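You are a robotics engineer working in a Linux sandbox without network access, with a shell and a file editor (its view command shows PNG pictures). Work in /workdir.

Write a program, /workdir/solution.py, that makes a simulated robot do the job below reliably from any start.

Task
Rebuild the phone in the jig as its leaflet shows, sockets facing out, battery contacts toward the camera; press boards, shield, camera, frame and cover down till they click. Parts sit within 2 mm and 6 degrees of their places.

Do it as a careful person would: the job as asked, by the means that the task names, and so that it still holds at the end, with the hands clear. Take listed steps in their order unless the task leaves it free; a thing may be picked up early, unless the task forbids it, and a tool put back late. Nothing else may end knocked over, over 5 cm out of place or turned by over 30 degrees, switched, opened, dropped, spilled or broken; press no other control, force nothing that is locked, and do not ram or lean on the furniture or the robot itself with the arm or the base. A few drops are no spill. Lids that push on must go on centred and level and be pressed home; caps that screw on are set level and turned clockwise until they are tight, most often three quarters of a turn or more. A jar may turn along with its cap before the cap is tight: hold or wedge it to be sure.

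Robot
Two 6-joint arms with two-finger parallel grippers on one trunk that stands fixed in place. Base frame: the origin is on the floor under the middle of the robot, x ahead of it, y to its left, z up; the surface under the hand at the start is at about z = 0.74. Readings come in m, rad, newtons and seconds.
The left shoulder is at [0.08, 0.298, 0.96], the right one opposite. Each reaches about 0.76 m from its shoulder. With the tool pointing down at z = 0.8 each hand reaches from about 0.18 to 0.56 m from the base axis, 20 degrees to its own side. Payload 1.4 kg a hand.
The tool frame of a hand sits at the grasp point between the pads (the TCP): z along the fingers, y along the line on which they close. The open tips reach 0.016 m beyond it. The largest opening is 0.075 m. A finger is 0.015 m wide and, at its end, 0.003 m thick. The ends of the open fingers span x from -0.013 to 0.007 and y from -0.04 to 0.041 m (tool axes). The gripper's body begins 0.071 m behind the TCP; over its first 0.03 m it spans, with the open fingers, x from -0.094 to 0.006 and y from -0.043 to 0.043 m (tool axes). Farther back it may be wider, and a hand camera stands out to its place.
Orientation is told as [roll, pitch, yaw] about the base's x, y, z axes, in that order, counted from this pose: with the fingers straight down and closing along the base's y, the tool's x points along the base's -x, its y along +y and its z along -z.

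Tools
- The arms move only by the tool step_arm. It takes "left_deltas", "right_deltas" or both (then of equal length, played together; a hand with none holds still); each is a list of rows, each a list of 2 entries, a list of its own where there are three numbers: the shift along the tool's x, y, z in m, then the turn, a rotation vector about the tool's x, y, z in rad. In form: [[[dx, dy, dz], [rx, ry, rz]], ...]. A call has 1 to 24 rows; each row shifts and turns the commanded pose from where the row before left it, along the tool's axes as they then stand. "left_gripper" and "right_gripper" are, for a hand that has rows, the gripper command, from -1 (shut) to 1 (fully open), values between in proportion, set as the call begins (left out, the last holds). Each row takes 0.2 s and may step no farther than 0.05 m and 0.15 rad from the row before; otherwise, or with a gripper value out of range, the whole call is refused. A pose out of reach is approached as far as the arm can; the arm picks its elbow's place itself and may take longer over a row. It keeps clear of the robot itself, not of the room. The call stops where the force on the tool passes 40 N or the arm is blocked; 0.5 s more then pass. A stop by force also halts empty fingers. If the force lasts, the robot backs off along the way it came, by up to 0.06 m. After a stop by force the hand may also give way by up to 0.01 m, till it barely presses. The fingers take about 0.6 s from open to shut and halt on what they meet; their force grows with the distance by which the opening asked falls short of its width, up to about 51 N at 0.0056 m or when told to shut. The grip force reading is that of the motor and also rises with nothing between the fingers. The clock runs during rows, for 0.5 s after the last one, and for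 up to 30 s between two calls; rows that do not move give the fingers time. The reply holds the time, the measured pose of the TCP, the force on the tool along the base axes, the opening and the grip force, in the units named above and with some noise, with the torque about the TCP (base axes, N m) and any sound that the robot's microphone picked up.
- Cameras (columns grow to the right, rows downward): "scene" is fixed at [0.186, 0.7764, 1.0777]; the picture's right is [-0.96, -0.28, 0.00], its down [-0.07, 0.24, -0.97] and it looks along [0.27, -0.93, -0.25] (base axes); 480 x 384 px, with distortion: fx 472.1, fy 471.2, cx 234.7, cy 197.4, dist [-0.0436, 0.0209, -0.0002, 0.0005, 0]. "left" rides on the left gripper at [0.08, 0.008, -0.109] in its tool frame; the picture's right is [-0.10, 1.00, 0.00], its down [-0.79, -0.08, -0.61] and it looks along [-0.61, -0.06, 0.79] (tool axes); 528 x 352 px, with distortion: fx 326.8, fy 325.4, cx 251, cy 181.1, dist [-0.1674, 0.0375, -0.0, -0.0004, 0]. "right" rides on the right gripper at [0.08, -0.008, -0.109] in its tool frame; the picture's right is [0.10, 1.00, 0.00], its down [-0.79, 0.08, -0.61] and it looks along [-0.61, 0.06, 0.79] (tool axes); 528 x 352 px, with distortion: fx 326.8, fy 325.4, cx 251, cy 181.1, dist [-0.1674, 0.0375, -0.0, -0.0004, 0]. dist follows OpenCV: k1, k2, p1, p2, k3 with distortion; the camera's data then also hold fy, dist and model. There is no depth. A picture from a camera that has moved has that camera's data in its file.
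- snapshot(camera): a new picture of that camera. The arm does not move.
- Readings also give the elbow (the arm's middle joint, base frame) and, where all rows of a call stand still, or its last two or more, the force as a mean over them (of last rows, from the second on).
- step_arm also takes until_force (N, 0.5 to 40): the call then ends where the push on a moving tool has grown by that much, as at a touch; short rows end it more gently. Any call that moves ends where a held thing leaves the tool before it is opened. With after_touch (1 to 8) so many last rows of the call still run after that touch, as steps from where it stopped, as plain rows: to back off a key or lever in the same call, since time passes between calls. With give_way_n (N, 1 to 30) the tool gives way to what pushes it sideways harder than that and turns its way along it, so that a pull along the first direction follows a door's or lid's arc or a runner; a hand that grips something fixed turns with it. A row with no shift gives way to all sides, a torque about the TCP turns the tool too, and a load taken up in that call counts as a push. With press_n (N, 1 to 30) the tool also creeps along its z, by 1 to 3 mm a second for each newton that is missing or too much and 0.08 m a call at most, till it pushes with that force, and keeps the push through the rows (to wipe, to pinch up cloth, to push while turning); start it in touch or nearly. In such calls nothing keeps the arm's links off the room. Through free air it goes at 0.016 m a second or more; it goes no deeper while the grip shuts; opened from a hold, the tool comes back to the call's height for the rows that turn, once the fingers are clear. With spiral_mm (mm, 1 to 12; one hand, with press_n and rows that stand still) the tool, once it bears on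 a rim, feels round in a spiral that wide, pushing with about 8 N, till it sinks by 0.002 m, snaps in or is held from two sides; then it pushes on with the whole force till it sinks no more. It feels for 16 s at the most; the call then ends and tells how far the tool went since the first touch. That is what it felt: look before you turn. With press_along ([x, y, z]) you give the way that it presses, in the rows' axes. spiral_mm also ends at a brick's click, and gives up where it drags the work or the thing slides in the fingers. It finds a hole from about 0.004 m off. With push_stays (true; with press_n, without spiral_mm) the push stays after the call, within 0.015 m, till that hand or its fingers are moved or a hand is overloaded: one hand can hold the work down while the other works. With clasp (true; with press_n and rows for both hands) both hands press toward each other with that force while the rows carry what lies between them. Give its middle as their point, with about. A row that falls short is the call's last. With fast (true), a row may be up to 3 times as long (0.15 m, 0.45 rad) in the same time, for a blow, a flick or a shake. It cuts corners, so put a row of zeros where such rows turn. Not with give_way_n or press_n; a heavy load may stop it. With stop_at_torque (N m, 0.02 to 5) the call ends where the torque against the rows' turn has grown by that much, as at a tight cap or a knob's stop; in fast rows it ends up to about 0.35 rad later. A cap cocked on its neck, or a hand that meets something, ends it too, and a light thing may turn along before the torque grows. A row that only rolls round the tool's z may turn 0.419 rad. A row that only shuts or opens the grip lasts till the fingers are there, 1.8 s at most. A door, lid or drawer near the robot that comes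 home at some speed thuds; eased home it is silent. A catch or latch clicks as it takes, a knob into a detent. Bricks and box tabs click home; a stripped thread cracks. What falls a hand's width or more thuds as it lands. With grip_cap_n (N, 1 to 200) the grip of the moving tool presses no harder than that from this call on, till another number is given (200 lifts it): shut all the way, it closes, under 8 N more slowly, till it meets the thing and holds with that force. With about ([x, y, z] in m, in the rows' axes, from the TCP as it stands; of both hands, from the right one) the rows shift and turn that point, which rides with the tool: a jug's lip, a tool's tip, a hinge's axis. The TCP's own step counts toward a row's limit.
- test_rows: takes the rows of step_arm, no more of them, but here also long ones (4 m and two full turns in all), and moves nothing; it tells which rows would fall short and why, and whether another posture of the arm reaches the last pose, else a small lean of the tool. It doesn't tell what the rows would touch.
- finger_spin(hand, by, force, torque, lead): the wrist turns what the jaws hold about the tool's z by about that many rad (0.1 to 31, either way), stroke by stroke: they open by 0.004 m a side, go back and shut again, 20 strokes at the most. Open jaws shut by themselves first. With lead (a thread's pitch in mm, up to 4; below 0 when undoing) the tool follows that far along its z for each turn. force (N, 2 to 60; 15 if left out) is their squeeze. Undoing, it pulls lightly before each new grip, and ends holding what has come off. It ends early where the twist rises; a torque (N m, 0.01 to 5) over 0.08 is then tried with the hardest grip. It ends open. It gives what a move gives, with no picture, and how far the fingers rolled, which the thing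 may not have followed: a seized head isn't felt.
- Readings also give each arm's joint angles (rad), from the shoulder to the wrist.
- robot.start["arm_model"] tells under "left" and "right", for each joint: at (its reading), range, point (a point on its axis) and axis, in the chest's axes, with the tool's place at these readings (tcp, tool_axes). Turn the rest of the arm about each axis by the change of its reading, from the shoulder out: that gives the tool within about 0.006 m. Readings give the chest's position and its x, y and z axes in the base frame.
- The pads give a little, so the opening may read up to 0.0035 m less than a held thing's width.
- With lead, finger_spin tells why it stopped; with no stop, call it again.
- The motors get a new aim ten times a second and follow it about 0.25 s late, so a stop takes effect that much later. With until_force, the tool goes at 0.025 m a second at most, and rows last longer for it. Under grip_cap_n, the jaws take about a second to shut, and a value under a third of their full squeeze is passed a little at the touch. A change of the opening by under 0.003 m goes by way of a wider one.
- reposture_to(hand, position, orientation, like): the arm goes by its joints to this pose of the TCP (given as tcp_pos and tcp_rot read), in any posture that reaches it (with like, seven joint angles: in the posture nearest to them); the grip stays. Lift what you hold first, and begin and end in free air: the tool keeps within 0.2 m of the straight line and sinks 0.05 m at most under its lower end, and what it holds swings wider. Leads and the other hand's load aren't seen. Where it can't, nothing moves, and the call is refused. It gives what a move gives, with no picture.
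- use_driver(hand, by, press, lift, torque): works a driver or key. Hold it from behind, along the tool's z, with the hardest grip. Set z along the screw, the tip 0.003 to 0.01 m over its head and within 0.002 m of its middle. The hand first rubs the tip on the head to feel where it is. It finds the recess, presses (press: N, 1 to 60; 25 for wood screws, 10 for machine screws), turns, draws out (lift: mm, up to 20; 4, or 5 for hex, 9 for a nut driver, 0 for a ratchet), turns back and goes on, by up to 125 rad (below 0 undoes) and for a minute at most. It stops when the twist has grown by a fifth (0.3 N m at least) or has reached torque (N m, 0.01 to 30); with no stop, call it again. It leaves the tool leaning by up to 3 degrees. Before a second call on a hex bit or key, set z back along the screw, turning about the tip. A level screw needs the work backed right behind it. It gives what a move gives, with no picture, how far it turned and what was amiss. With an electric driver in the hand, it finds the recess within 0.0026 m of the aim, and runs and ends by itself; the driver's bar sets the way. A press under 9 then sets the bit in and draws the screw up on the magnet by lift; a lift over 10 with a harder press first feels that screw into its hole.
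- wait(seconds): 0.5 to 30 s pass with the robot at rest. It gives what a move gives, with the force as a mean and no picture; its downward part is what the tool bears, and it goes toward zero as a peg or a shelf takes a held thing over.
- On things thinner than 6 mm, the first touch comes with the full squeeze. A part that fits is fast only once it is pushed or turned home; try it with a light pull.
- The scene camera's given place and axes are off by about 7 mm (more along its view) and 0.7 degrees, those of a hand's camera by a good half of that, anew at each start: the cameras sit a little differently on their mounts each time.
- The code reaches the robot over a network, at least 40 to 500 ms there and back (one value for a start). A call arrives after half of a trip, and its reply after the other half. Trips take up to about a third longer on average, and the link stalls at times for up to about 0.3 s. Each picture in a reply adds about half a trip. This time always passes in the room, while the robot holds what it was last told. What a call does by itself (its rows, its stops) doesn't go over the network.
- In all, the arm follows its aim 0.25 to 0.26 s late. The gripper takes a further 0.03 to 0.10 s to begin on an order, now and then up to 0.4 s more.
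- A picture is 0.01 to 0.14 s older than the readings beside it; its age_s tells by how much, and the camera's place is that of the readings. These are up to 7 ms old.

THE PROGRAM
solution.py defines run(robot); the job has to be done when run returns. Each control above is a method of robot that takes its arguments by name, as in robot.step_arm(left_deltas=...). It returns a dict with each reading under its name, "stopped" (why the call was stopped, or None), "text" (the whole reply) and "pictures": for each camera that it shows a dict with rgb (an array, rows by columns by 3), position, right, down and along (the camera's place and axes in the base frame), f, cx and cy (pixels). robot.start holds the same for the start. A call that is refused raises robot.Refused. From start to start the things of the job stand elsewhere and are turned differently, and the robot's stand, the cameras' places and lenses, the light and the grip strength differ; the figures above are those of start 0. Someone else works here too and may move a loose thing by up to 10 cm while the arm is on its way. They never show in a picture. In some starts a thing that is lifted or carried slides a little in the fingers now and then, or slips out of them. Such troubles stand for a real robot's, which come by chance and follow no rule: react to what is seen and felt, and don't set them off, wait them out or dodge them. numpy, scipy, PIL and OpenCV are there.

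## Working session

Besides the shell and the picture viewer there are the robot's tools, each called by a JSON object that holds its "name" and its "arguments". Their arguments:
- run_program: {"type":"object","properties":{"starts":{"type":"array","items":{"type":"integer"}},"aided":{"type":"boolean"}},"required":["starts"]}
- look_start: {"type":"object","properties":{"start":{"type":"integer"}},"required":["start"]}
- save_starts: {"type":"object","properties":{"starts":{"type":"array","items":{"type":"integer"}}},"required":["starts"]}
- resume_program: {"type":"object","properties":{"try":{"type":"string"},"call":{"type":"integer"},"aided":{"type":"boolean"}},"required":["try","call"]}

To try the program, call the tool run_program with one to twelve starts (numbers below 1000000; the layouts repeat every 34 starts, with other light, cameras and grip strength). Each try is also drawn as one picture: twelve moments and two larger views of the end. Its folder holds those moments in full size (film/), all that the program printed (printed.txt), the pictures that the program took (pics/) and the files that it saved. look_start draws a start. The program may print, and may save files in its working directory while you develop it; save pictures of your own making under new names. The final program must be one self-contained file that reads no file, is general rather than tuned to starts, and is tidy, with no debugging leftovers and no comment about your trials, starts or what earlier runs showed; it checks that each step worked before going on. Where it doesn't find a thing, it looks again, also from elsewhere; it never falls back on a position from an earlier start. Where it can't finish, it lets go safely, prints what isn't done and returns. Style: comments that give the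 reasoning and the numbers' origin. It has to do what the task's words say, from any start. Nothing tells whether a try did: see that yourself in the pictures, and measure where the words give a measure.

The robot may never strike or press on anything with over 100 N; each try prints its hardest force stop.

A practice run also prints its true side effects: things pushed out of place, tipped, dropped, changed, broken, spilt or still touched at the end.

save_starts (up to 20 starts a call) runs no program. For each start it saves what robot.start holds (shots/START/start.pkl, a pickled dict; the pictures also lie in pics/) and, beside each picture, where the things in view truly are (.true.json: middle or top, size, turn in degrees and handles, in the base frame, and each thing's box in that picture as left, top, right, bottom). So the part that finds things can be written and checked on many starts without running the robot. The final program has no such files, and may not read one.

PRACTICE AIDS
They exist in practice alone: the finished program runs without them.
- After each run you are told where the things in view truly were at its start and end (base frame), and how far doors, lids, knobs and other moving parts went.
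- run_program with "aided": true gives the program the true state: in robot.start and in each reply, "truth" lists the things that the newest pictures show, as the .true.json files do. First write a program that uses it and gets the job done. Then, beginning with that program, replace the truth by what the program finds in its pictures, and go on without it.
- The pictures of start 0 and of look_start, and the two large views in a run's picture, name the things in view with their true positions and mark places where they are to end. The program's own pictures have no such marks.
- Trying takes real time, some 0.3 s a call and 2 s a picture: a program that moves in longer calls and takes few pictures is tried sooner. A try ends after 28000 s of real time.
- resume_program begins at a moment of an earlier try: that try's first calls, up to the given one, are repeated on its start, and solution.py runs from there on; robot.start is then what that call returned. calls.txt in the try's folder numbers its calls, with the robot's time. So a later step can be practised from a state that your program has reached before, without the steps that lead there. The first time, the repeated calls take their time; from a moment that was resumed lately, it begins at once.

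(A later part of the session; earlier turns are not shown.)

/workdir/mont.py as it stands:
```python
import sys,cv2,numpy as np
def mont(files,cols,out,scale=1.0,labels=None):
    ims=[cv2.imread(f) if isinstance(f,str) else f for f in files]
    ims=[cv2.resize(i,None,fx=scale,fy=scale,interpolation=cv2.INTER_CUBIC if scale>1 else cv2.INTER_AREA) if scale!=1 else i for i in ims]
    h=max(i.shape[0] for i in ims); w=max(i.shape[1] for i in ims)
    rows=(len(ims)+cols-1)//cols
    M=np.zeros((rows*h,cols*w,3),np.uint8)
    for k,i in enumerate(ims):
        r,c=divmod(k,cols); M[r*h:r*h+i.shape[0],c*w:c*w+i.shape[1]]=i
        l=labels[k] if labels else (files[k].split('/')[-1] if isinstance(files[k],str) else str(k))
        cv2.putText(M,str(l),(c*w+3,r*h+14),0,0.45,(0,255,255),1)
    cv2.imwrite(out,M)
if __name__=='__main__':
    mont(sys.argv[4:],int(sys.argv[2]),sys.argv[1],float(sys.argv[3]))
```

View /workdir/v/a.png

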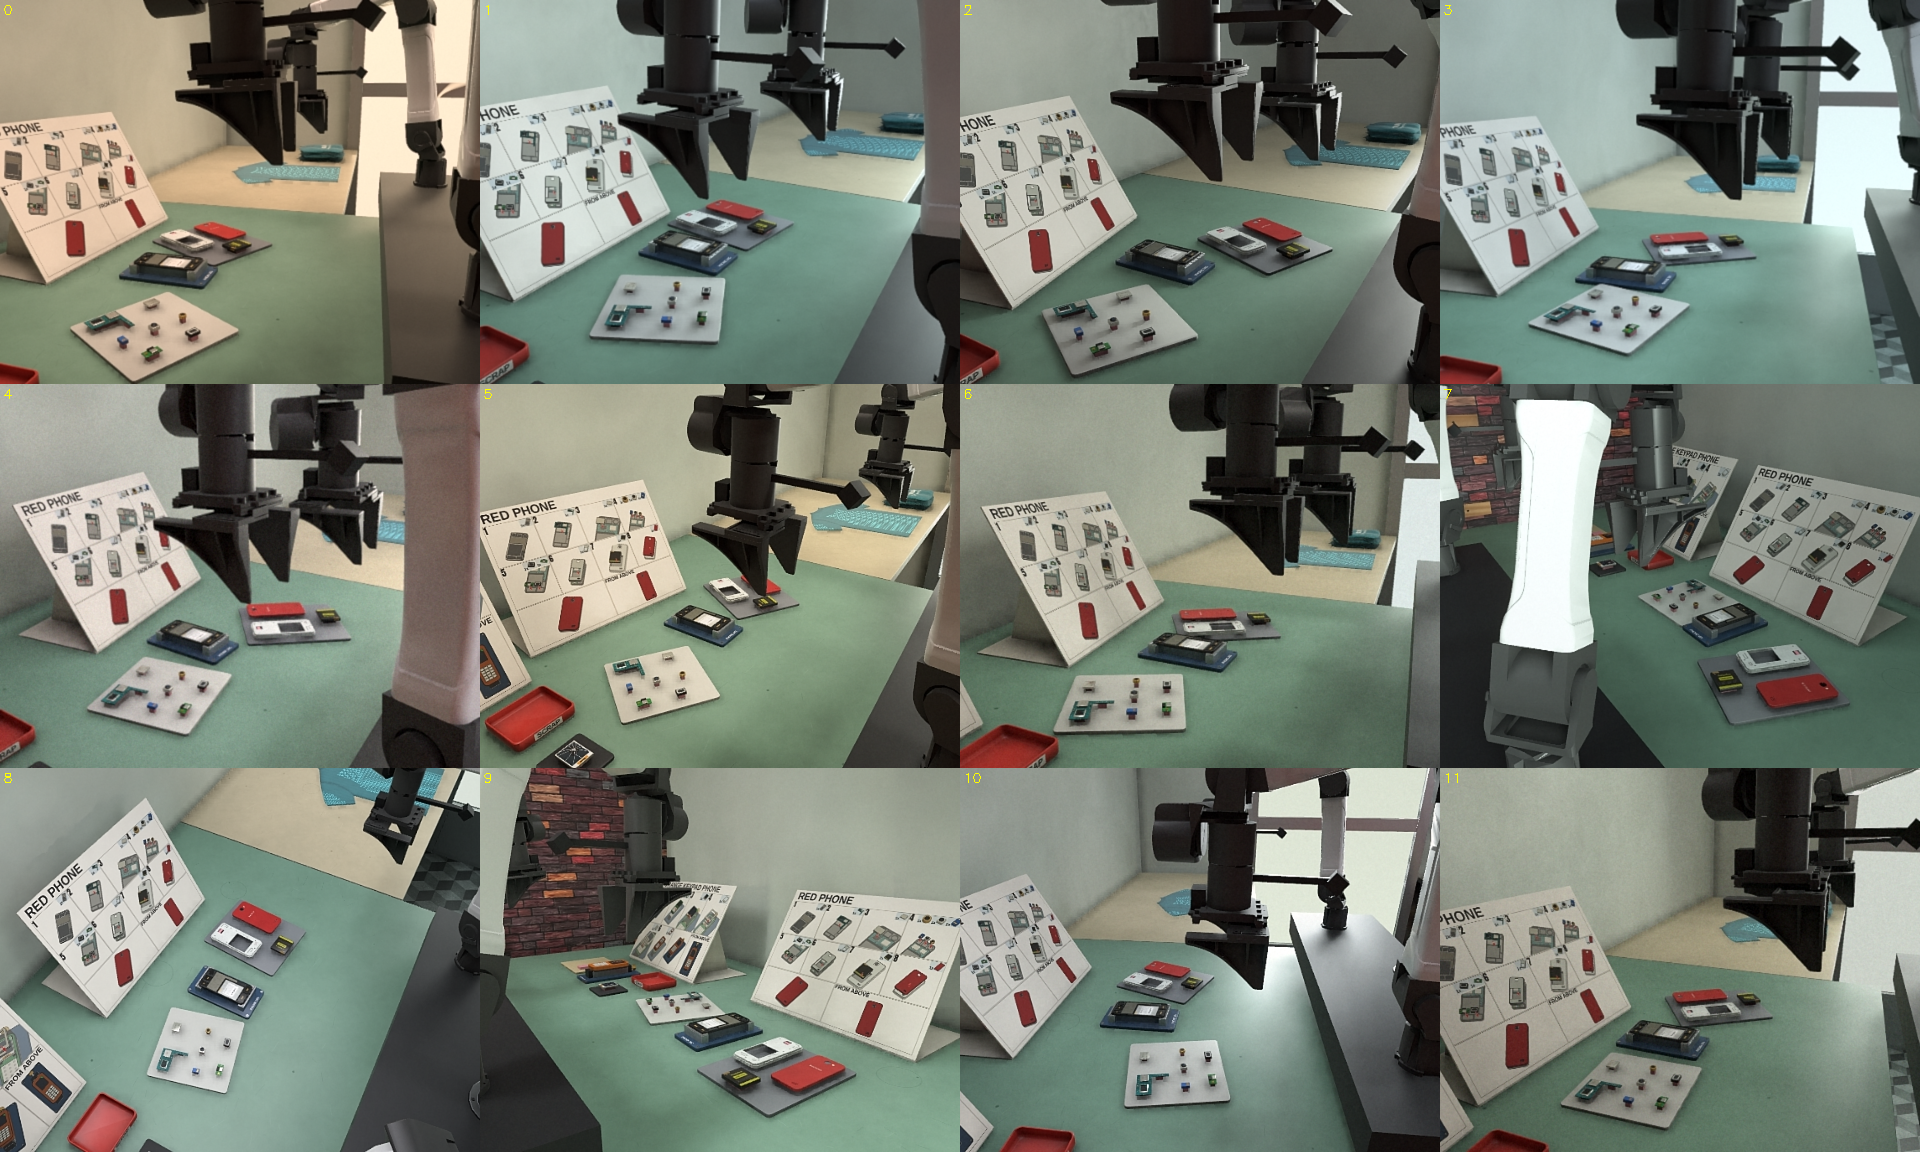

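View /workdir/v/b.png

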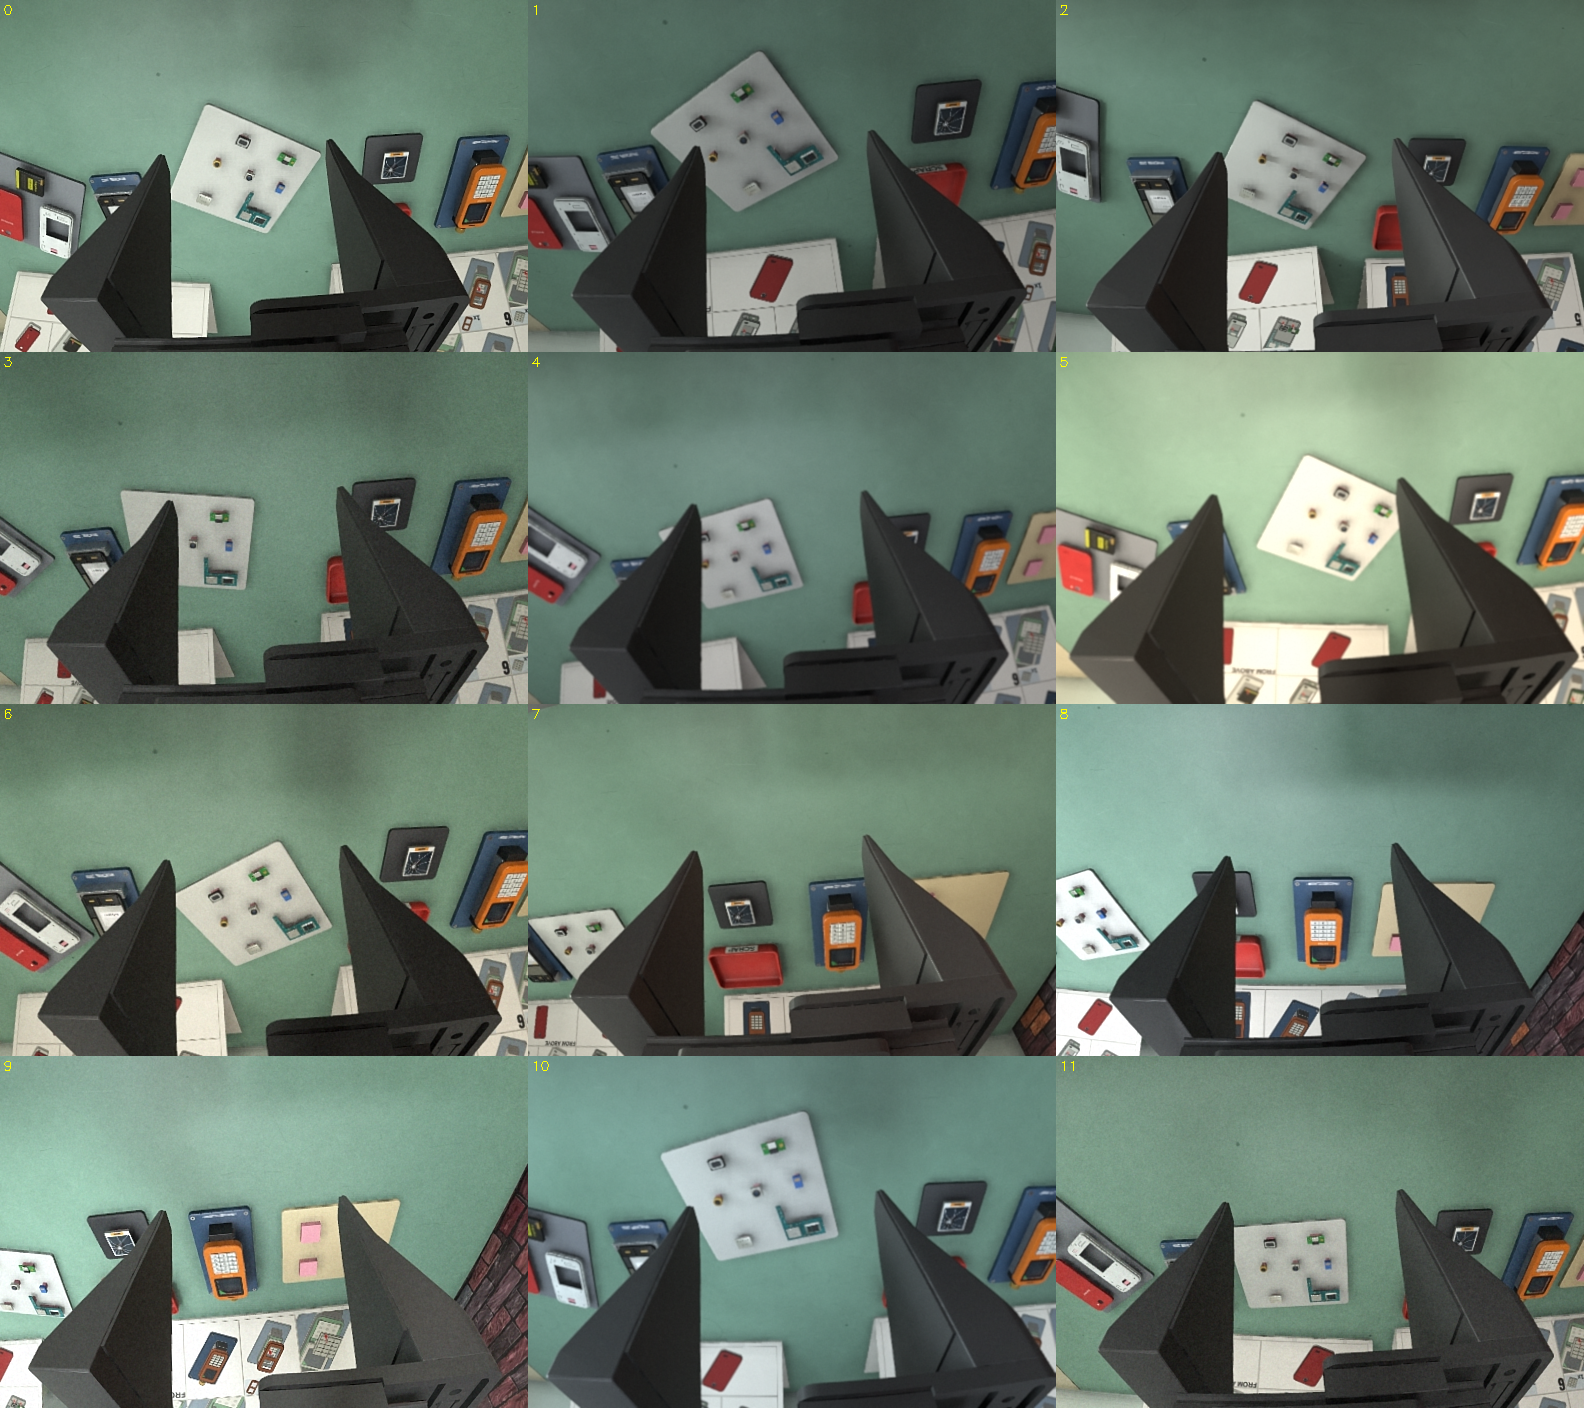

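```bash
cd /workdir; cat > solution.py <<'E'
import numpy as np, time, pickle
from scipy.spatial.transform import Rotation as Rot
R0=np.diag([-1.,1,-1])
def rpy(r): return Rot.from_euler('xyz',r).as_matrix()@R0
class Arm:
    def __init__(s,robot,h):
        s.robot=robot; s.h=h; s.upd(robot.start)
    def upd(s,r):
        s.r=r; s.p=np.array(r[s.h+'_tcp_pos']); s.R=rpy(r[s.h+'_tcp_rot'])
    def go(s,p,R,step=0.04,**kw):
        p=np.array(p); rv=Rot.from_matrix(s.R.T@R).as_rotvec()
        n=int(max(1,np.ceil(np.linalg.norm(p-s.p)/step),np.ceil(np.linalg.norm(rv)/0.14)))
        rows=[];Rc=s.R
        for i in range(n):
            rows.append([list(Rc.T@(p-s.p)/n),list(rv/n)]); Rc=Rc@Rot.from_rotvec(rv/n).as_matrix()
        t=time.time()
        r=s.robot.step_arm(**{s.h+'_deltas':rows},**kw); s.upd(r)
        print('go',s.h,np.round(p,4),'->',s.p,np.round(np.degrees(Rot.from_matrix(s.R@R.T).as_rotvec()),2),r['stopped'],list(r['pictures']),round(time.time()-t,2),r['t'])
        return r
def run(robot):
    print(dir(robot))
    L=Arm(robot,'left');Rr=Arm(robot,'right')
    T={t['name']:t for t in robot.start['truth']} if isinstance(robot.start['truth'],list) else robot.start['truth']
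    print(T)
    r=Rr.go([0.45,-0.1,0.95],rpy([0,-0.6,0]))
    print(r['text'])
    r=robot.snapshot(camera='right'); print(r['text'])
    Rr.go([0.55,-0.05,0.92],rpy([0,-0.5,0])); robot.snapshot(camera='right')
    Rr.go([0.55,0.05,0.92],rpy([0,-0.5,0])); robot.snapshot(camera='right')
    Rr.go([0.55,0.15,0.92],rpy([0,-0.5,0])); robot.snapshot(camera='right')
    Rr.go([0.50,0.048,0.86],rpy([0,0,0])); robot.snapshot(camera='right')
    Rr.go([0.52,0.048,0.80],rpy([0,0,0])); robot.snapshot(camera='right')
    Rr.go([0.52,0.048,0.81],rpy([0,0.5,0])); robot.snapshot(camera='right')
    Rr.go([0.48,-0.12,0.82],rpy([0,0.3,0])); robot.snapshot(camera='right')
    Rr.go([0.35,-0.25,0.92],rpy([0,0,0]))
    L.go([0.46,0.238,0.82],rpy([0,0.3,0])); robot.snapshot(camera='left')
E
```

```text
(no output)
```

{"name": "run_program", "arguments": {"starts": [0], "aided": true}}

```text
start 0: the program ran to its end; ended at 16 s after 19 calls; force stops 0; side effects: none; picture: runs/004_start0/film.png
truly, at the start (base frame, m): blue earphone socket middle [0.48, 0.293, 0.756], turned -121.0 degrees; round gold buzzer motor middle [0.431, 0.211, 0.756], turned -121.0 degrees; black ringer speaker middle [0.4, 0.25, 0.756], turned -121.0 degrees; slim black battery middle [0.437, -0.091, 0.757], turned -30.0 degrees; teal logic board middle [0.521, 0.257, 0.756], turned -121.0 degrees; silver shield cover middle [0.494, 0.18, 0.753], turned -121.0 degrees; square camera module middle [0.455, 0.252, 0.758], turned -121.0 degrees; green port board middle [0.433, 0.305, 0.756], turned -121.0 degrees; white middle frame middle [0.549, -0.102, 0.755], turned -120.0 degrees; red back cover middle [0.502, -0.181, 0.755], turned -120.0 degrees; white parts board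 middle [0.463, 0.238, 0.747], turned -121.0 degrees; cracked display middle [0.453, 0.453, 0.756], turned -90.0 degrees; black spares board middle [0.453, 0.453, 0.747], turned -90.0 degrees; grey parts board middle [0.503, -0.129, 0.749], turned -120.0 degrees; stripped grey chassis middle [0.523, 0.048, 0.767], turned -90.0 degrees; red scrap tray middle [0.578, 0.438, 0.75], turned -90.0 degrees
truly, at the end (base frame, m): blue earphone socket middle [0.48, 0.293, 0.756], turned -121.0 degrees; round gold buzzer motor middle [0.431, 0.211, 0.756], turned -121.0 degrees; black ringer speaker middle [0.4, 0.25, 0.756], turned -121.0 degrees; slim black battery middle [0.437, -0.091, 0.757], turned -30.0 degrees; teal logic board middle [0.521, 0.257, 0.756], turned -121.0 degrees; silver shield cover middle [0.494, 0.18, 0.753], turned -121.0 degrees; square camera module middle [0.455, 0.252, 0.758], turned -121.0 degrees; green port board middle [0.433, 0.305, 0.756], turned -121.0 degrees; white middle frame middle [0.549, -0.102, 0.755], turned -120.0 degrees; red back cover middle [0.502, -0.181, 0.755], turned -120.0 degrees; white parts board middle [0.463, 0.238, 0.747], turned -121.0 degrees; stripped grey chassis middle [0.523, 0.048, 0.767], turned -90.0 degrees; black spares board middle [0.453, 0.453, 0.747], turned -90.0 degrees; red scrap tray middle [0.578, 0.438, 0.75], turned -90.0 degrees; grey parts board middle [0.503, -0.129, 0.749], turned -120.0 degrees; phone rebuild leaflet middle [0.782, -0.071, 0.873], turned -96.0 degrees
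[0.453, 0.453, 0.756], 'size': [0.034, 0.042, 0.004], 'yaw': -90.0, 'tilt': 0, 'foot_top_z': [0.754, 0.758]}, 'black spares board': {'name': 'black spares board', 'centre': [0.453, 0.453, 0.747], 'size': [0.08, 0.08, 0.014], 'yaw': -90.0, 'tilt': 0, 'foot_top_z': [0.74, 0.754]}, 'grey parts board': {'name': 'grey parts board', 'centre': [0.503, -0.129, 0.749], 'size': [0.17, 0.2, 0.018], 'yaw': -120.0, 'tilt': 0, 'foot_top_z': [0.74, 0.758]}, 'stripped grey chassis': {'name': 'stripped grey chassis', 'centre': [0.523, 0.048, 0.767], 'size': [0.055, 0.115, 0.006], 'yaw': -90.0, 'tilt': 0, 'foot_top_z': [0.764, 0.77]}, 'red scrap tray': {'name': 'red scrap tray', 'centre': [0.578, 0.438, 0.75], 'size': [0.11, 0.09, 0.02], 'yaw': -90.0, 'tilt': 0, 'foot_top_z': [0.74, 0.76]}}
go right [ 0.45 -0.1   0.95] -> [ 0.4463 -0.1034  0.9508] [-0.1   0.69  0.62] None [] 1.37 2.4
t: 2.4
left_tcp_pos: [0.28, 0.2769, 1.0136]
left_tcp_rot: [-0.012, -0.005, -0.002]
left_force: [0.1, -0.6, 0.2]
left_moment: [0.0, -0.01, 0.02]
left_finger_gap: 0.075
left_finger_force: 0.0
left_joint angles: [0.082, -0.024, 0.0, 1.716, 1.445, 1.56, 0.079]
left_elbow: [0.0728, 0.299, 1.2241]
right_tcp_pos: [0.4463, -0.1034, 0.9508]
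right_tcp_rot: [-0.002, -0.588, 0.012]
right_force: [-2.9, -3.2, -0.1]
right_moment: [-0.02, 0.08, 0.03]
right_finger_gap: 0.075
right_finger_force: 0.1
right_joint angles: [0.536, 0.298, 0.0, 1.649, 0.67, 1.854, 0.447]
right_elbow: [0.144, -0.25, 1.212]
right joints allow a turn about the tool's z of: [1.571, -2.618]
chest position: [0.0001, -0.0, 0.96]
chest axes: [[1.0, 0.0, 0.0], [0.0, 1.0, 0.0], [0.0, 0.0, 1.0]]
taken
go right [ 0.55 -0.05  0.92] -> [ 0.5538 -0.0468  0.9243] [-0.1  -1.32 -0.23] None [] 0.86 4.2
go right [0.55 0.05 0.92] -> [ 0.5564 -0.0216  0.9254] [ 0.84 -1.27 -0.55] None [] 0.61 5.3
go right [0.55 0.15 0.92] -> [ 0.5533 -0.02    0.923 ] [ 0.55 -0.63 -0.27] None [] 0.6 6.5
go right [0.5   0.048 0.86 ] -> [ 0.5513 -0.0195  0.9212] [  0.37 -28.88  -0.37] None [] 0.57 7.6
go right [0.52  0.048 0.8  ] -> [ 0.5508 -0.0193  0.9198] [  0.29 -28.71  -0.29] None [] 0.54 8.7
go right [0.52  0.048 0.81 ] -> [ 0.5456 -0.0202  0.9109] [ -0.56 -55.63  -0.26] None [] 0.62 10.0
go right [ 0.48 -0.12  0.82] -> [ 0.5381 -0.024   0.9068] [  0.15 -41.31  -0.21] None [] 0.72 11.1
go right [ 0.35 -0.25  0.92] -> [ 0.3544 -0.2498  0.9157] [-0.4   0.12 -0.52] None [] 1.54 13.7
go left [0.46  0.238 0.82 ] -> [0.4787 0.2391 0.8129] [-0.23 -5.61 -0.11] None [] 1.11 15.8
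```

```bash
cd /workdir; ls -R runs/004_start0; cat runs/004_start0/calls.txt | cut -c1-400; head -c 600 runs/004_start0/printed.txt
```

```text
runs/004_start0:
calls.txt
film
film.png
pics
printed.txt
solution.py

runs/004_start0/film:
00_0s.png
01_0s.png
02_5s.png
03_5s.png
04_5s.png
05_5s.png
06_11s.png
07_11s.png
08_11s.png
09_11s.png
10_16s.png
11_16s.png

runs/004_start0/pics:
000_left.json
000_left.png
000_right.json
000_right.png
000_scene.json
000_scene.png
002_right.json
002_right.png
004_right.json
004_right.png
007_right.json
007_right.png
009_right.json
009_right.png
011_right.json
011_right.png
013_right.json
013_right.png
015_right.json
015_right.png
018_right.json
018_right.png
021_left.json
021_left.png
1 2.4 s step_arm
2 2.6 s snapshot
3 4.2 s step_arm
4 4.3 s snapshot
5 5.3 s step_arm
6 5.5 s snapshot
7 6.5 s step_arm
8 6.6 s snapshot
9 7.6 s step_arm
10 7.8 s snapshot
11 8.7 s step_arm
12 8.9 s snapshot
13 10.0 s step_arm
14 10.1 s snapshot
15 11.1 s step_arm
16 11.3 s snapshot
17 13.7 s step_arm
18 15.8 s step_arm
19 15.9 s snapshot
['Refused', '__class__', '__delattr__', '__dict__', '__dir__', '__doc__', '__eq__', '__firstlineno__', '__format__', '__ge__', '__getattr__', '__getattribute__', '__getstate__', '__gt__', '__hash__', '__init__', '__init_subclass__', '__le__', '__lt__', '__module__', '__ne__', '__new__', '__reduce__', '__reduce_ex__', '__repr__', '__setattr__', '__sizeof__', '__static_attributes__', '__str__', '__subclasshook__', '__weakref__', '_answer', '_n', 'start']
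{'blue earphone socket': {'name': 'blue earphone socket', 'centre': [0.48, 0.293, 0.756], 'size': [0.009, 0.014, 0.005], 'yaw': -121.0, 'tilt':
```

View /workdir/runs/004_start0/film.png

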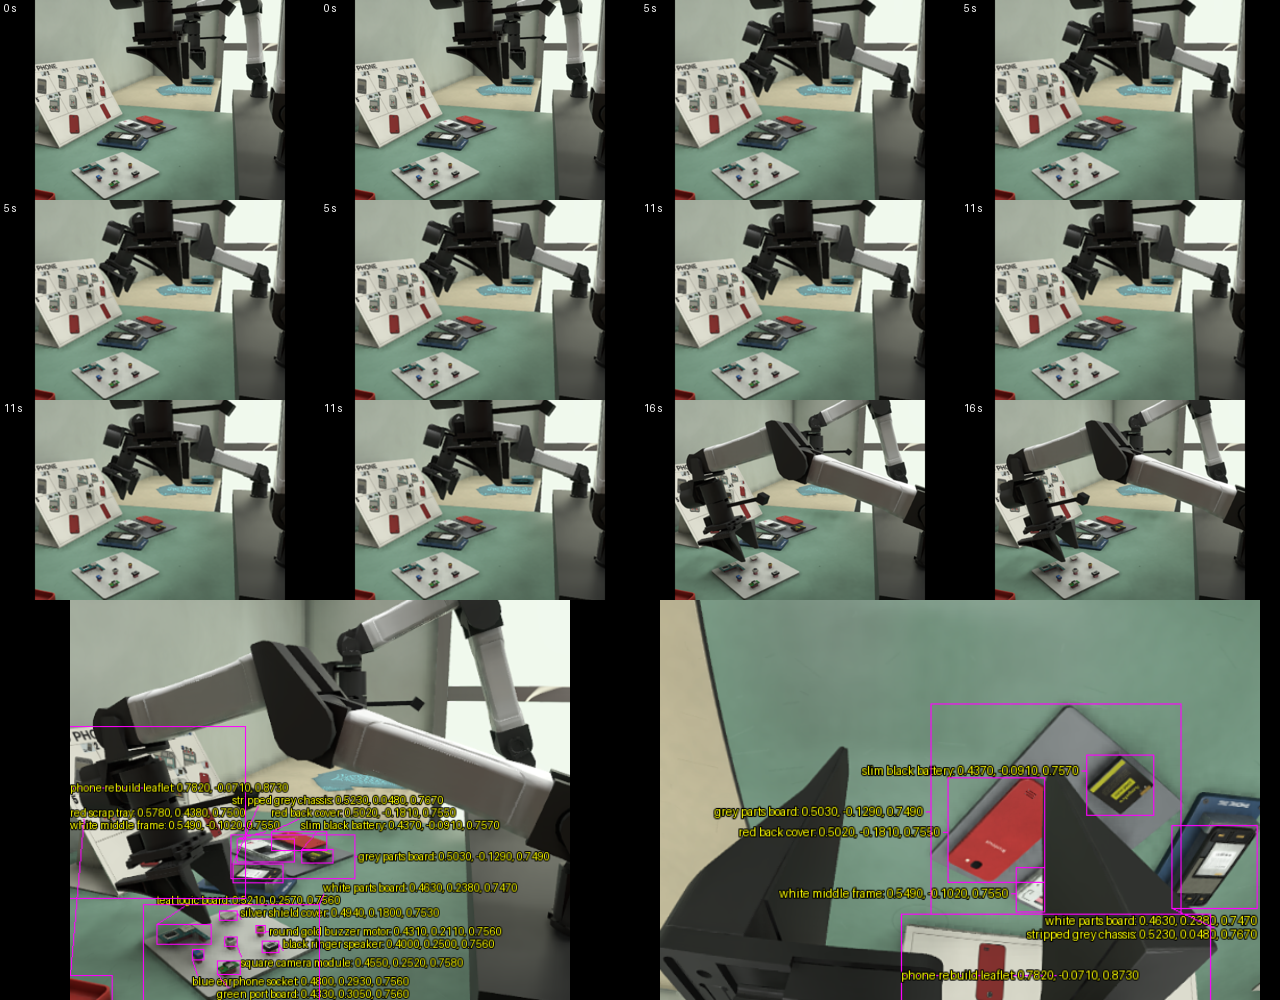

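```bash
cd /workdir; python3 -c "
from mont import *
p='runs/004_start0/pics/'
ims=[cv2.rotate(cv2.imread(p+f),cv2.ROTATE_180) for f in ['002_right.png','004_right.png','007_right.png','021_left.png']]
mont(ims,2,'v/a.png',1.9)
"
```

```text
(no output)
```

View /workdir/v/a.png

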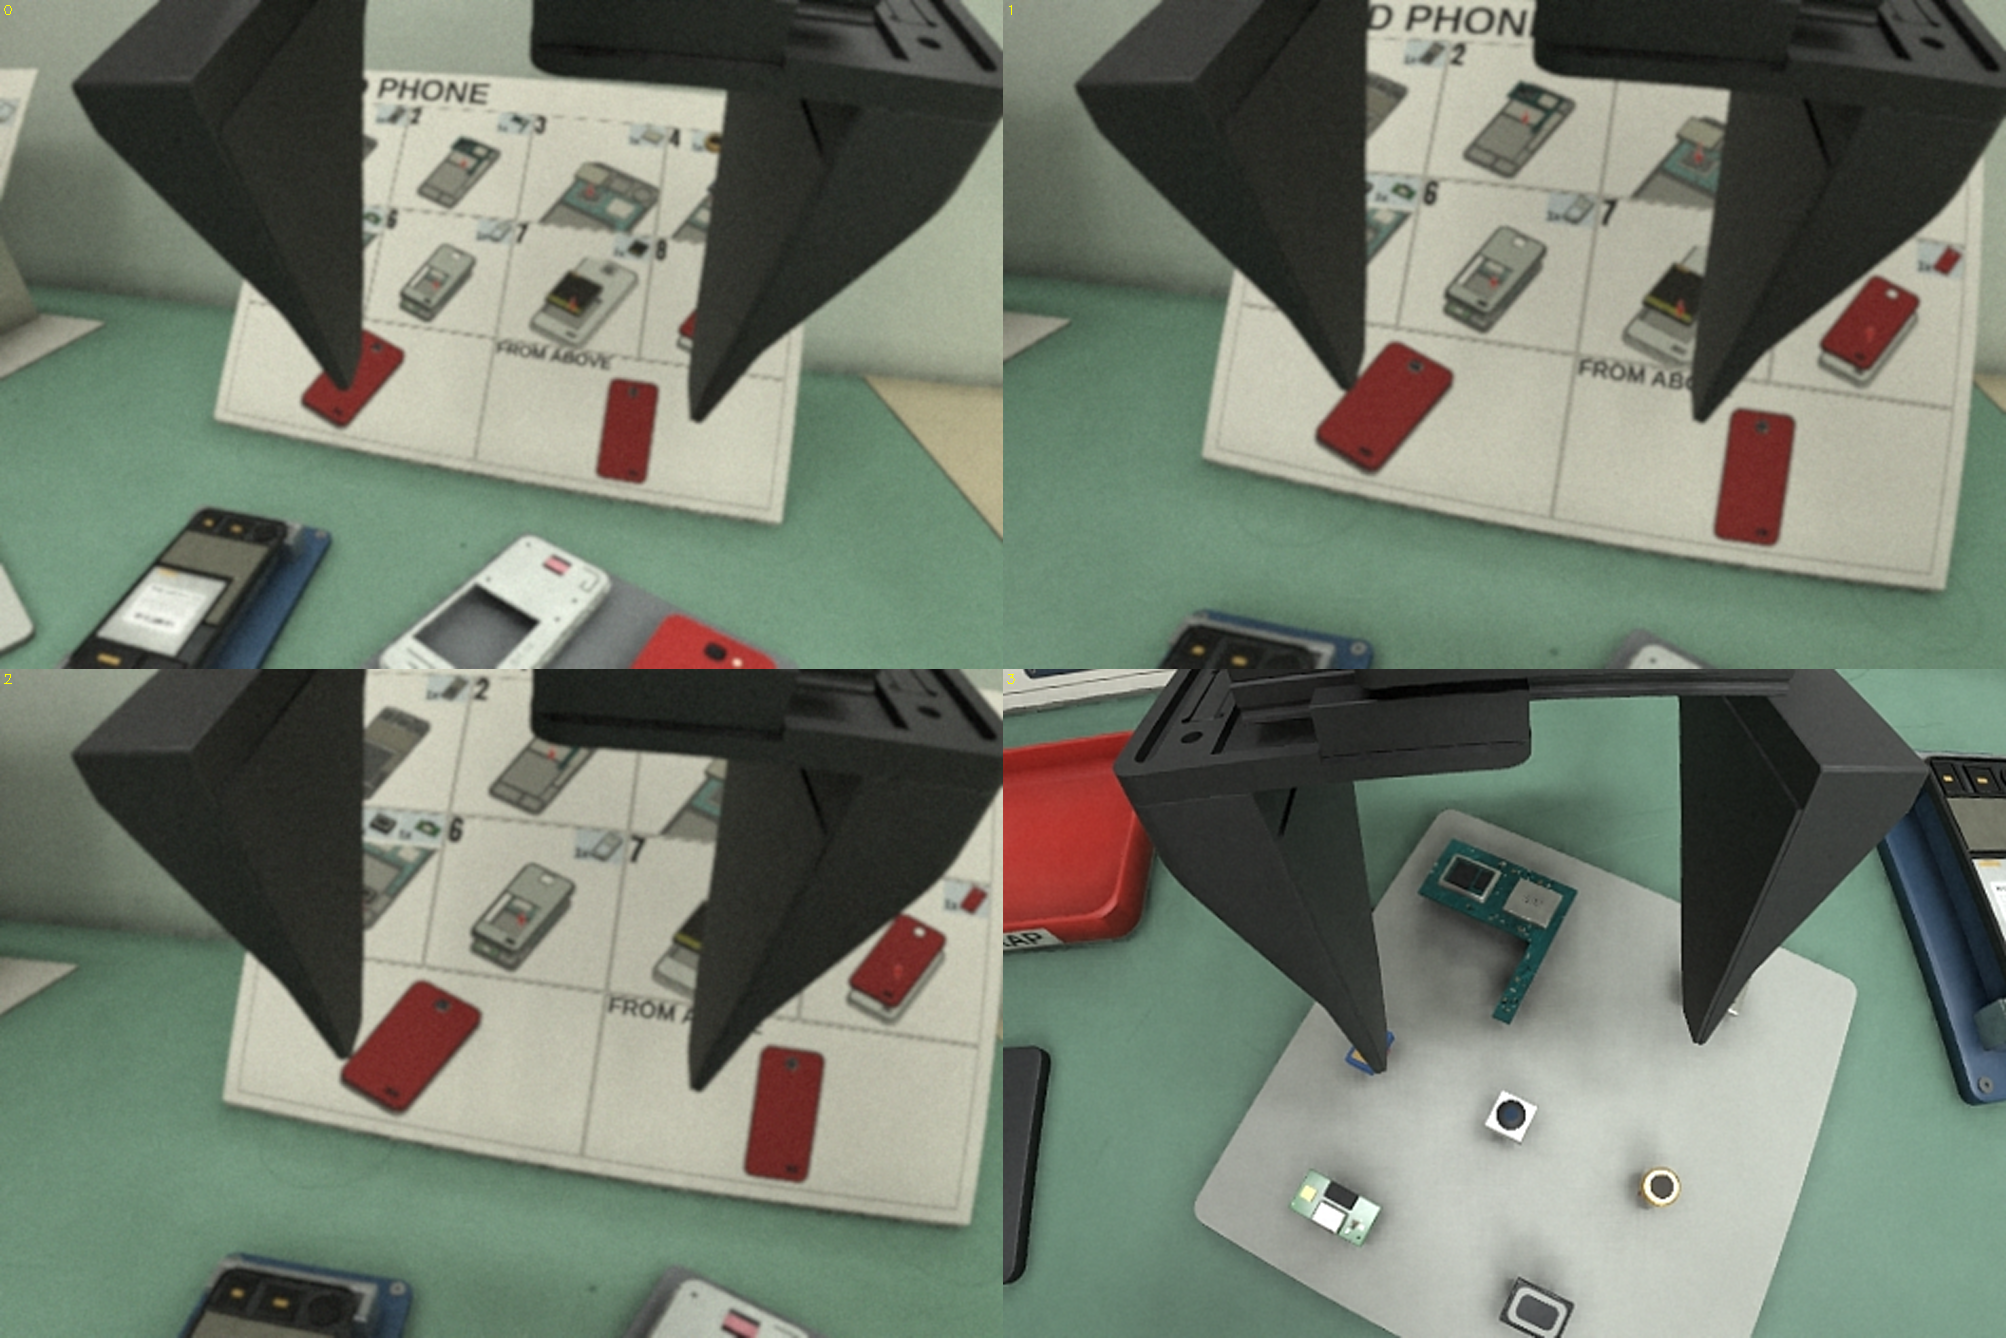

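```bash
cd /workdir; cat > kin.py <<'E'
import numpy as np, pickle
from scipy.spatial.transform import Rotation as Rot
R0=np.diag([-1.,1,-1])
def rv(v): return Rot.from_rotvec(v).as_matrix()
def ori(yaw,tilt): return rv([0,0,yaw])@rv([0,-tilt,0])@R0
class Kin:
    def __init__(s,st,h):
        m=st['arm_model'][h]; I=[0,1,3,4,5,6]
        s.q0=np.array(m['at'])[I]; s.rng=np.array(m['range'])[I]
        c=np.array(st['chest position'])
        s.pt=np.array(m['point'])[I]+c; s.ax=np.array(m['axis'])[I]; s.ax/=np.linalg.norm(s.ax,axis=1)[:,None]
        s.p0=np.array(m['tcp'])+c; s.R0=np.array(m['tool_axes']).T
    def fk(s,q,jac=False):
        R=np.eye(3);t=np.zeros(3);P=[];A=[]
        for i in range(6):
            P.append(R@s.pt[i]+t);A.append(R@s.ax[i])
            Ri=rv(s.ax[i]*(q[i]-s.q0[i])); t=R@(s.pt[i]-Ri@s.pt[i])+t; R=R@Ri
        p=R@s.p0+t; Rt=R@s.R0
        if not jac: return p,Rt
        A=np.array(A);J=np.vstack([np.cross(A,p-np.array(P)).T,A.T])
        return p,Rt,J
    def ik(s,p,R,q=None):
        q=np.array(s.q0 if q is None else q,float)
        for i in range(60):
            pc,Rc,J=s.fk(q,True)
            e=np.r_[p-pc,0.2*Rot.from_matrix(R@Rc.T).as_rotvec()]
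            J[3:]*=0.2
            if np.linalg.norm(e)<1e-5: break
            d=np.linalg.solve(J.T@J+1e-5*np.eye(6),J.T@e); d*=min(1,0.3/np.abs(d).max())
            q=np.clip(q+d,s.rng[:,0],s.rng[:,1])
        return q,np.linalg.norm(e)
E
cat > t1.py <<'E'
from kin import *
st=pickle.load(open('shots/0/start.pkl','rb'))
K={h:Kin(st,h) for h in ['left','right']}
print(K['right'].fk([0.536, 0.298, 1.649, 0.67, 1.854, 0.447]))
print(K['right'].ik(np.array([0.5533,-0.02,0.923]),ori(0,0.5)))
for h,p in [('left',[0.57,0.048,0.77]),('left',[0.62,-0.052,0.77]),('left',[0.67,0.048,0.77]),('left',[0.57,-0.102,0.77]),('right',[0.523,0.048,0.77]),('right',[0.573,0.098,0.77]),('right',[0.623,0.048,0.77])]:
    print(h,p)
    for yaw in range(-180,180,30):
        ok=[]
        for tilt in range(-40,61,5):
            q,e=K[h].ik(np.array(p),ori(np.radians(yaw),np.radians(tilt)))
            if e<5e-4 and q[2]>0.25: ok.append(tilt)
        if ok: print('   yaw',yaw,ok)
E
python3 t1.py
```

```text
(array([ 0.44663822, -0.10321311,  0.9515004 ]), array([[-0.83093721, -0.01193219,  0.55629489],
       [-0.01084474,  0.99989018,  0.00536474],
       [-0.55631376, -0.00156667, -0.83093106]]))
(array([0.55452368, 1.1766899 , 0.25012269, 1.27936853, 1.82590704,
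       0.4977308 ]), np.float64(0.007430363275519191))
left [0.57, 0.048, 0.77]
   yaw -150 [-40, -35, -30, -25, -20, -15, -10]
   yaw -90 [30, 35, 40, 45, 50, 55, 60]
   yaw -60 [25, 30, 35, 40, 45, 50, 55, 60]
   yaw -30 [20, 25, 30, 35, 40, 45, 50, 55, 60]
   yaw 0 [20, 25, 30, 35, 40, 45, 50, 55, 60]
   yaw 30 [30, 35, 40, 45, 50, 55, 60]
   yaw 90 [-40, -35, -30, -25, -20, -15]
left [0.62, -0.052, 0.77]
   yaw -60 [50, 55, 60]
   yaw -30 [45, 50, 55, 60]
   yaw 0 [50, 55, 60]
left [0.67, 0.048, 0.77]
   yaw -60 [50, 55, 60]
   yaw -30 [45, 50, 55, 60]
   yaw 0 [45, 50, 55, 60]
left [0.57, -0.102, 0.77]
   yaw -90 [60]
   yaw -60 [45, 50, 55, 60]
   yaw -30 [40, 45, 50, 55, 60]
   yaw 0 [50, 55, 60]
right [0.523, 0.048, 0.77]
   yaw -30 [45, 50, 55, 60]
   yaw 0 [25, 30, 35, 40, 45, 50, 55, 60]
   yaw 30 [25, 30, 35, 40, 45, 50, 55, 60]
   yaw 60 [25, 30, 35, 40, 45, 50, 55, 60]
   yaw 90 [30, 35, 40, 45, 50, 55, 60]
   yaw 150 [-40, -35, -30]
right [0.573, 0.098, 0.77]
   yaw 0 [50, 55, 60]
   yaw 30 [40, 45, 50, 55, 60]
   yaw 60 [45, 50, 55, 60]
   yaw 90 [60]
right [0.623, 0.048, 0.77]
   yaw 0 [50, 55, 60]
   yaw 30 [45, 50, 55, 60]
   yaw 60 [50, 55, 60]
```

```bash
cd /workdir; cat > dev.py <<'E'
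import numpy as np, time, pickle
from kin import *
def rpy(r): return Rot.from_euler('xyz',r).as_matrix()@R0
def rvec(R): return Rot.from_matrix(R).as_rotvec()
class Log:
    def __init__(s,robot): s.robot=robot; s.items=[('start',{},robot.start)]; s.start=robot.start; s.Refused=robot.Refused
    def __getattr__(s,n):
        def f(**kw):
            r=getattr(s.robot,n)(**kw); s.items.append((n,kw,r)); return r
        return f
    def save(s): pickle.dump(s.items,open('log.pkl','wb'))
class Arm:
    def __init__(s,robot,h,st=None):
        s.robot=robot; s.h=h; s.k=Kin(st or robot.start,h); s.upd(robot.start); s.cp,s.cR=s.p.copy(),s.R.copy()
        P=(st or robot.start)['pictures'][h]; s0=st or robot.start
        Rc=np.array([P['right'],P['down'],P['along']]).T; Rt=rpy(s0[h+'_tcp_rot'])
        s.camR=Rt.T@Rc; s.camp=Rt.T@(P['position']-np.array(s0[h+'_tcp_pos']))
    def upd(s,r):
        s.r=r; s.p=np.array(r[s.h+'_tcp_pos']); s.R=rpy(r[s.h+'_tcp_rot']); s.q=np.array(r[s.h+'_joint angles'])[[0,1,3,4,5,6]]
    def path(s,poses,**kw):
        rows=[]
        for p,R in poses:
            rows.append([[float(x) for x in s.cR.T@(p-s.cp)],[float(x) for x in rvec(s.cR.T@R)]]); s.cp,s.cR=np.array(p),R
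        for i in range(0,len(rows),24):
            r=s.robot.step_arm(**{s.h+'_deltas':rows[i:i+24]},**kw); s.upd(r)
        return r
    def line(s,p,R,step=0.04):
        p=np.array(p); v=rvec(s.cR.T@R)
        n=int(max(1,np.ceil(np.linalg.norm(p-s.cp)/step),np.ceil(np.linalg.norm(v)/0.14)))
        return [(s.cp+(p-s.cp)*i/n,s.cR@rv(v*i/n)) for i in range(1,n+1)]
    def go(s,p,R,step=0.04,quiet=False,**kw):
        r=s.path(s.line(p,R,step),**kw)
        if not quiet: print('go',s.h,np.round(p,4),'err',np.round((s.p-p)*1000,1),np.round(np.degrees(rvec(s.R@R.T)),2),r['stopped'],r[s.h+'_force'],r['t'],s.extra())
        return r
    def extra(s): return [l for l in s.r['text'].split('\n') if not l.startswith(('t:','left_','right_','chest','left joints','right joints'))]
    def goq(s,p,R,zmin=0.8):
        q1,e=s.k.ik(np.array(p),R); q0,_=s.k.ik(s.cp,s.cR,s.q)
        if e>5e-4 or q1[2]<0.45: print('unreachable',p,e,q1); return None
        for n in range(1,80):
            P=[s.k.fk(q0+(q1-q0)*i/n) for i in range(n+1)]
            if all(np.linalg.norm(a[0]-b[0])<0.04 and np.linalg.norm(rvec(a[1].T@b[1]))<0.135 for a,b in zip(P,P[1:])): break
        P=[(a+[0,0,max(0,min(zmin,p[2])-a[2])],ortho(b)) for a,b in P[1:]]
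        r=s.path(P)
        print('goq',s.h,np.round(p,4),'err',np.round((s.p-p)*1000,1),np.round(np.degrees(rvec(s.R@R.T)),2),r['stopped'],r[s.h+'_force'],r['t'],s.extra())
        return r
    def view_pose(s,target,yaw,tilt,dist,v=-0.2,u=0):
        R=ori(np.radians(yaw),np.radians(tilt)); d=np.array([u,v,1.]); d/=np.linalg.norm(d)
        return np.array(target)-dist*(R@s.camR@d)-R@s.camp,R
    def snap(s): return s.robot.snapshot(camera=s.h)
def ortho(R): return Rot.from_matrix(R).as_matrix()
E
cat > solution.py <<'E'
import sys; sys.path.insert(0,'/workdir')
from dev import *
def run(robot):
    robot=Log(robot)
    L=Arm(robot,'left');Rr=Arm(robot,'right')
    T={t['name']:t for t in robot.start['truth']}
    c=np.array(T['stripped grey chassis']['centre'])
    Rr.goq([0.25,-0.4,0.95],ori(0,0))
    # small steps
    L.goq([0.5,0.1,0.86],ori(0,0.5))
    for i in range(3): L.go(L.cp,L.cR)
    for ax in range(3):
        for sg in [1]*5+[-1]*8:
            L.go(L.cp+0.001*sg*np.eye(3)[ax],L.cR)
    for tg in [c+[0.035,0,0],c+[-0.03,0,0]]:
      for yaw,tilt,dist,v in [(0,45,0.11,-0.35),(0,30,0.13,-0.3),(0,20,0.15,-0.3),(-45,20,0.15,-0.3),(-80,25,0.14,-0.3),(-80,10,0.16,-0.3),(-130,-10,0.18,-0.2),(-140,-25,0.19,-0.15),(80,-25,0.19,-0.15),(40,30,0.14,-0.3)]:
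        p,R=L.view_pose(tg,yaw,tilt,dist,v)
        if p[2]<0.803: print('low',p); p[2]=0.803
        if L.goq(p,R,0.83) is not None: L.snap()
    robot.save()
E
```

```text
(no output)
```

{"name": "run_program", "arguments": {"starts": [0], "aided": true}}

```text
start 0: the program ran to its end; ended at 76 s after 71 calls; force stops 0; side effects: none; picture: runs/005_start0/film.png
truly, at the start (base frame, m): blue earphone socket middle [0.48, 0.293, 0.756], turned -121.0 degrees; round gold buzzer motor middle [0.431, 0.211, 0.756], turned -121.0 degrees; black ringer speaker middle [0.4, 0.25, 0.756], turned -121.0 degrees; slim black battery middle [0.437, -0.091, 0.757], turned -30.0 degrees; teal logic board middle [0.521, 0.257, 0.756], turned -121.0 degrees; silver shield cover middle [0.494, 0.18, 0.753], turned -121.0 degrees; square camera module middle [0.455, 0.252, 0.758], turned -121.0 degrees; green port board middle [0.433, 0.305, 0.756], turned -121.0 degrees; white middle frame middle [0.549, -0.102, 0.755], turned -120.0 degrees; red back cover middle [0.502, -0.181, 0.755], turned -120.0 degrees; white parts board middle [0.463, 0.238, 0.747], turned -121.0 degrees; cracked display middle [0.453, 0.453, 0.756], turned -90.0 degrees; black spares board middle [0.453, 0.453, 0.747], turned -90.0 degrees; grey parts board middle [0.503, -0.129, 0.749], turned -120.0 degrees; stripped grey chassis middle [0.523, 0.048, 0.767], turned -90.0 degrees; red scrap tray middle [0.578, 0.438, 0.75], turned -90.0 degrees
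truly, at the end (base frame, m): blue earphone socket middle [0.48, 0.293, 0.756], turned -121.0 degrees; round gold buzzer motor middle [0.431, 0.211, 0.756], turned -121.0 degrees; black ringer speaker middle [0.4, 0.25, 0.756], turned -121.0 degrees; slim black battery middle [0.437, -0.091, 0.757], turned -30.0 degrees; teal logic board middle [0.521, 0.257, 0.756], turned -121.0 degrees; silver shield cover middle [0.494, 0.18, 0.753], turned -121.0 degrees; square camera module middle [0.455, 0.252, 0.758], turned -121.0 degrees; green port board middle [0.433, 0.305, 0.756], turned -121.0 degrees; white middle frame middle [0.549, -0.102, 0.755], turned -120.0 degrees; red back cover middle [0.502, -0.181, 0.755], turned -120.0 degrees; stripped grey chassis middle [0.523, 0.048, 0.767], turned -90.0 degrees; white parts board middle [0.463, 0.238, 0.747], turned -121.0 degrees; grey parts board middle [0.503, -0.129, 0.749], turned -120.0 degrees; phone rebuild leaflet middle [0.782, -0.071, 0.873], turned -96.0 degrees; red scrap tray middle [0.578, 0.438, 0.75], turned -90.0 degrees; cracked display middle [0.453, 0.453, 0.756], turned -90.0 degrees
, -1.5, 0.9] 42.0 []
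low [0.58004334 0.04553924 0.79421797]
goq left [0.58   0.0455 0.803 ] err [-0.8 -0.5  5.2] [ 0.19 -0.83 -0.57] None [-4.0, 2.8, 0.5] 43.4 []
unreachable [0.571367   0.04624931 0.80510224] 0.0061861752798110445 [0.47302769 1.32912917 0.39227427 1.10541754 1.72716211 0.44818023]
unreachable [0.56621397 0.03731018 0.80510224] 0.002360176887167622 [ 0.47028129  1.4282836   0.18930742  1.18983671  1.46452985 -0.29717542]
low [0.55890668 0.03073162 0.79915773]
unreachable [0.55890668 0.03073162 0.803     ] 2.9634765089954695e-06 [ 0.45152093  1.36999129  0.31754551  1.18733377  1.22116384 -0.89735429]
unreachable [0.55917105 0.03332142 0.81078471] 0.03899603990552463 [ 0.51061655  1.35047672  0.33491     1.33561172  1.43598026 -0.87817737]
unreachable [0.55307132 0.04088921 0.81876608] 0.01310717327638242 [ 0.61350427  1.32879239  0.39154869  1.38960827  1.74469859 -1.65808506]
goq left [0.5498 0.0385 0.8243] err [ 1.  -0.1  4.1] [-0.98 -0.21  0.59] None [-7.8, 7.0, -0.2] 48.2 []
unreachable [0.55816258 0.06050045 0.82431112] 6.629074469475778e-06 [0.24810449 1.39242948 0.32500519 1.3899074  1.13565493 1.65196404]
low [0.57030447 0.05557585 0.80053126]
unreachable [0.57030447 0.05557585 0.803     ] 0.004335641398011722 [0.5214181  1.53792399 0.03491    1.41713326 2.05914577 1.16870298]
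low [0.52759965 0.04438138 0.79528908]
goq left [0.5276 0.0444 0.803 ] err [-4.8 14.6 -4.2] [4.22 1.78 0.53] None [0.5, -0.1, 5.0] 53.3 []
low [0.51504334 0.04553924 0.79421797]
goq left [0.515  0.0455 0.803 ] err [-0.1 -1.7  4.7] [ 0.44 -0.71 -0.43] None [-5.1, 4.5, 0.2] 54.6 []
goq left [0.5064 0.0462 0.8051] err [-0.2 -0.4  4.8] [ 0.16 -1.03 -0.51] None [-4.2, 3.8, 0.3] 56.0 []
goq left [0.5012 0.0373 0.8051] err [ 0.7 -0.2  0.4] [ 0.32 -0.06  0.69] None [-1.9, 0.7, 1.0] 58.2 []
low [0.49390668 0.03073162 0.79915773]
goq left [0.4939 0.0307 0.803 ] err [ 0.2 -0.7 -6. ] [0.6  0.   0.46] None [4.5, -2.8, 0.2] 60.1 []
goq left [0.4942 0.0333 0.8108] err [-0.4  1.4 -0.1] [-0.46  0.15 -0.31] None [-7.7, 4.9, -0.9] 61.5 []
goq left [0.4881 0.0409 0.8188] err [-2.4  3.1 -8.9] [0.02 1.15 0.84] None [4.3, -4.6, -1.2] 64.0 []
goq left [0.4848 0.0385 0.8243] err [-1.6  1.8 -8.6] [0.38 1.25 0.99] None [4.0, -5.2, -0.7] 65.6 []
goq left [0.4932 0.0605 0.8243] err [ 0.4 -0.7  5.3] [ 0.53 -1.   -0.58] None [-7.2, 0.5, 1.0] 73.3 []
low [0.50530447 0.05557585 0.80053126]
goq left [0.5053 0.0556 0.803 ] err [-2.9  1.5  2.6] [-0.39  0.61  0.79] None [-5.8, 5.3, 0.3] 76.1 []
```

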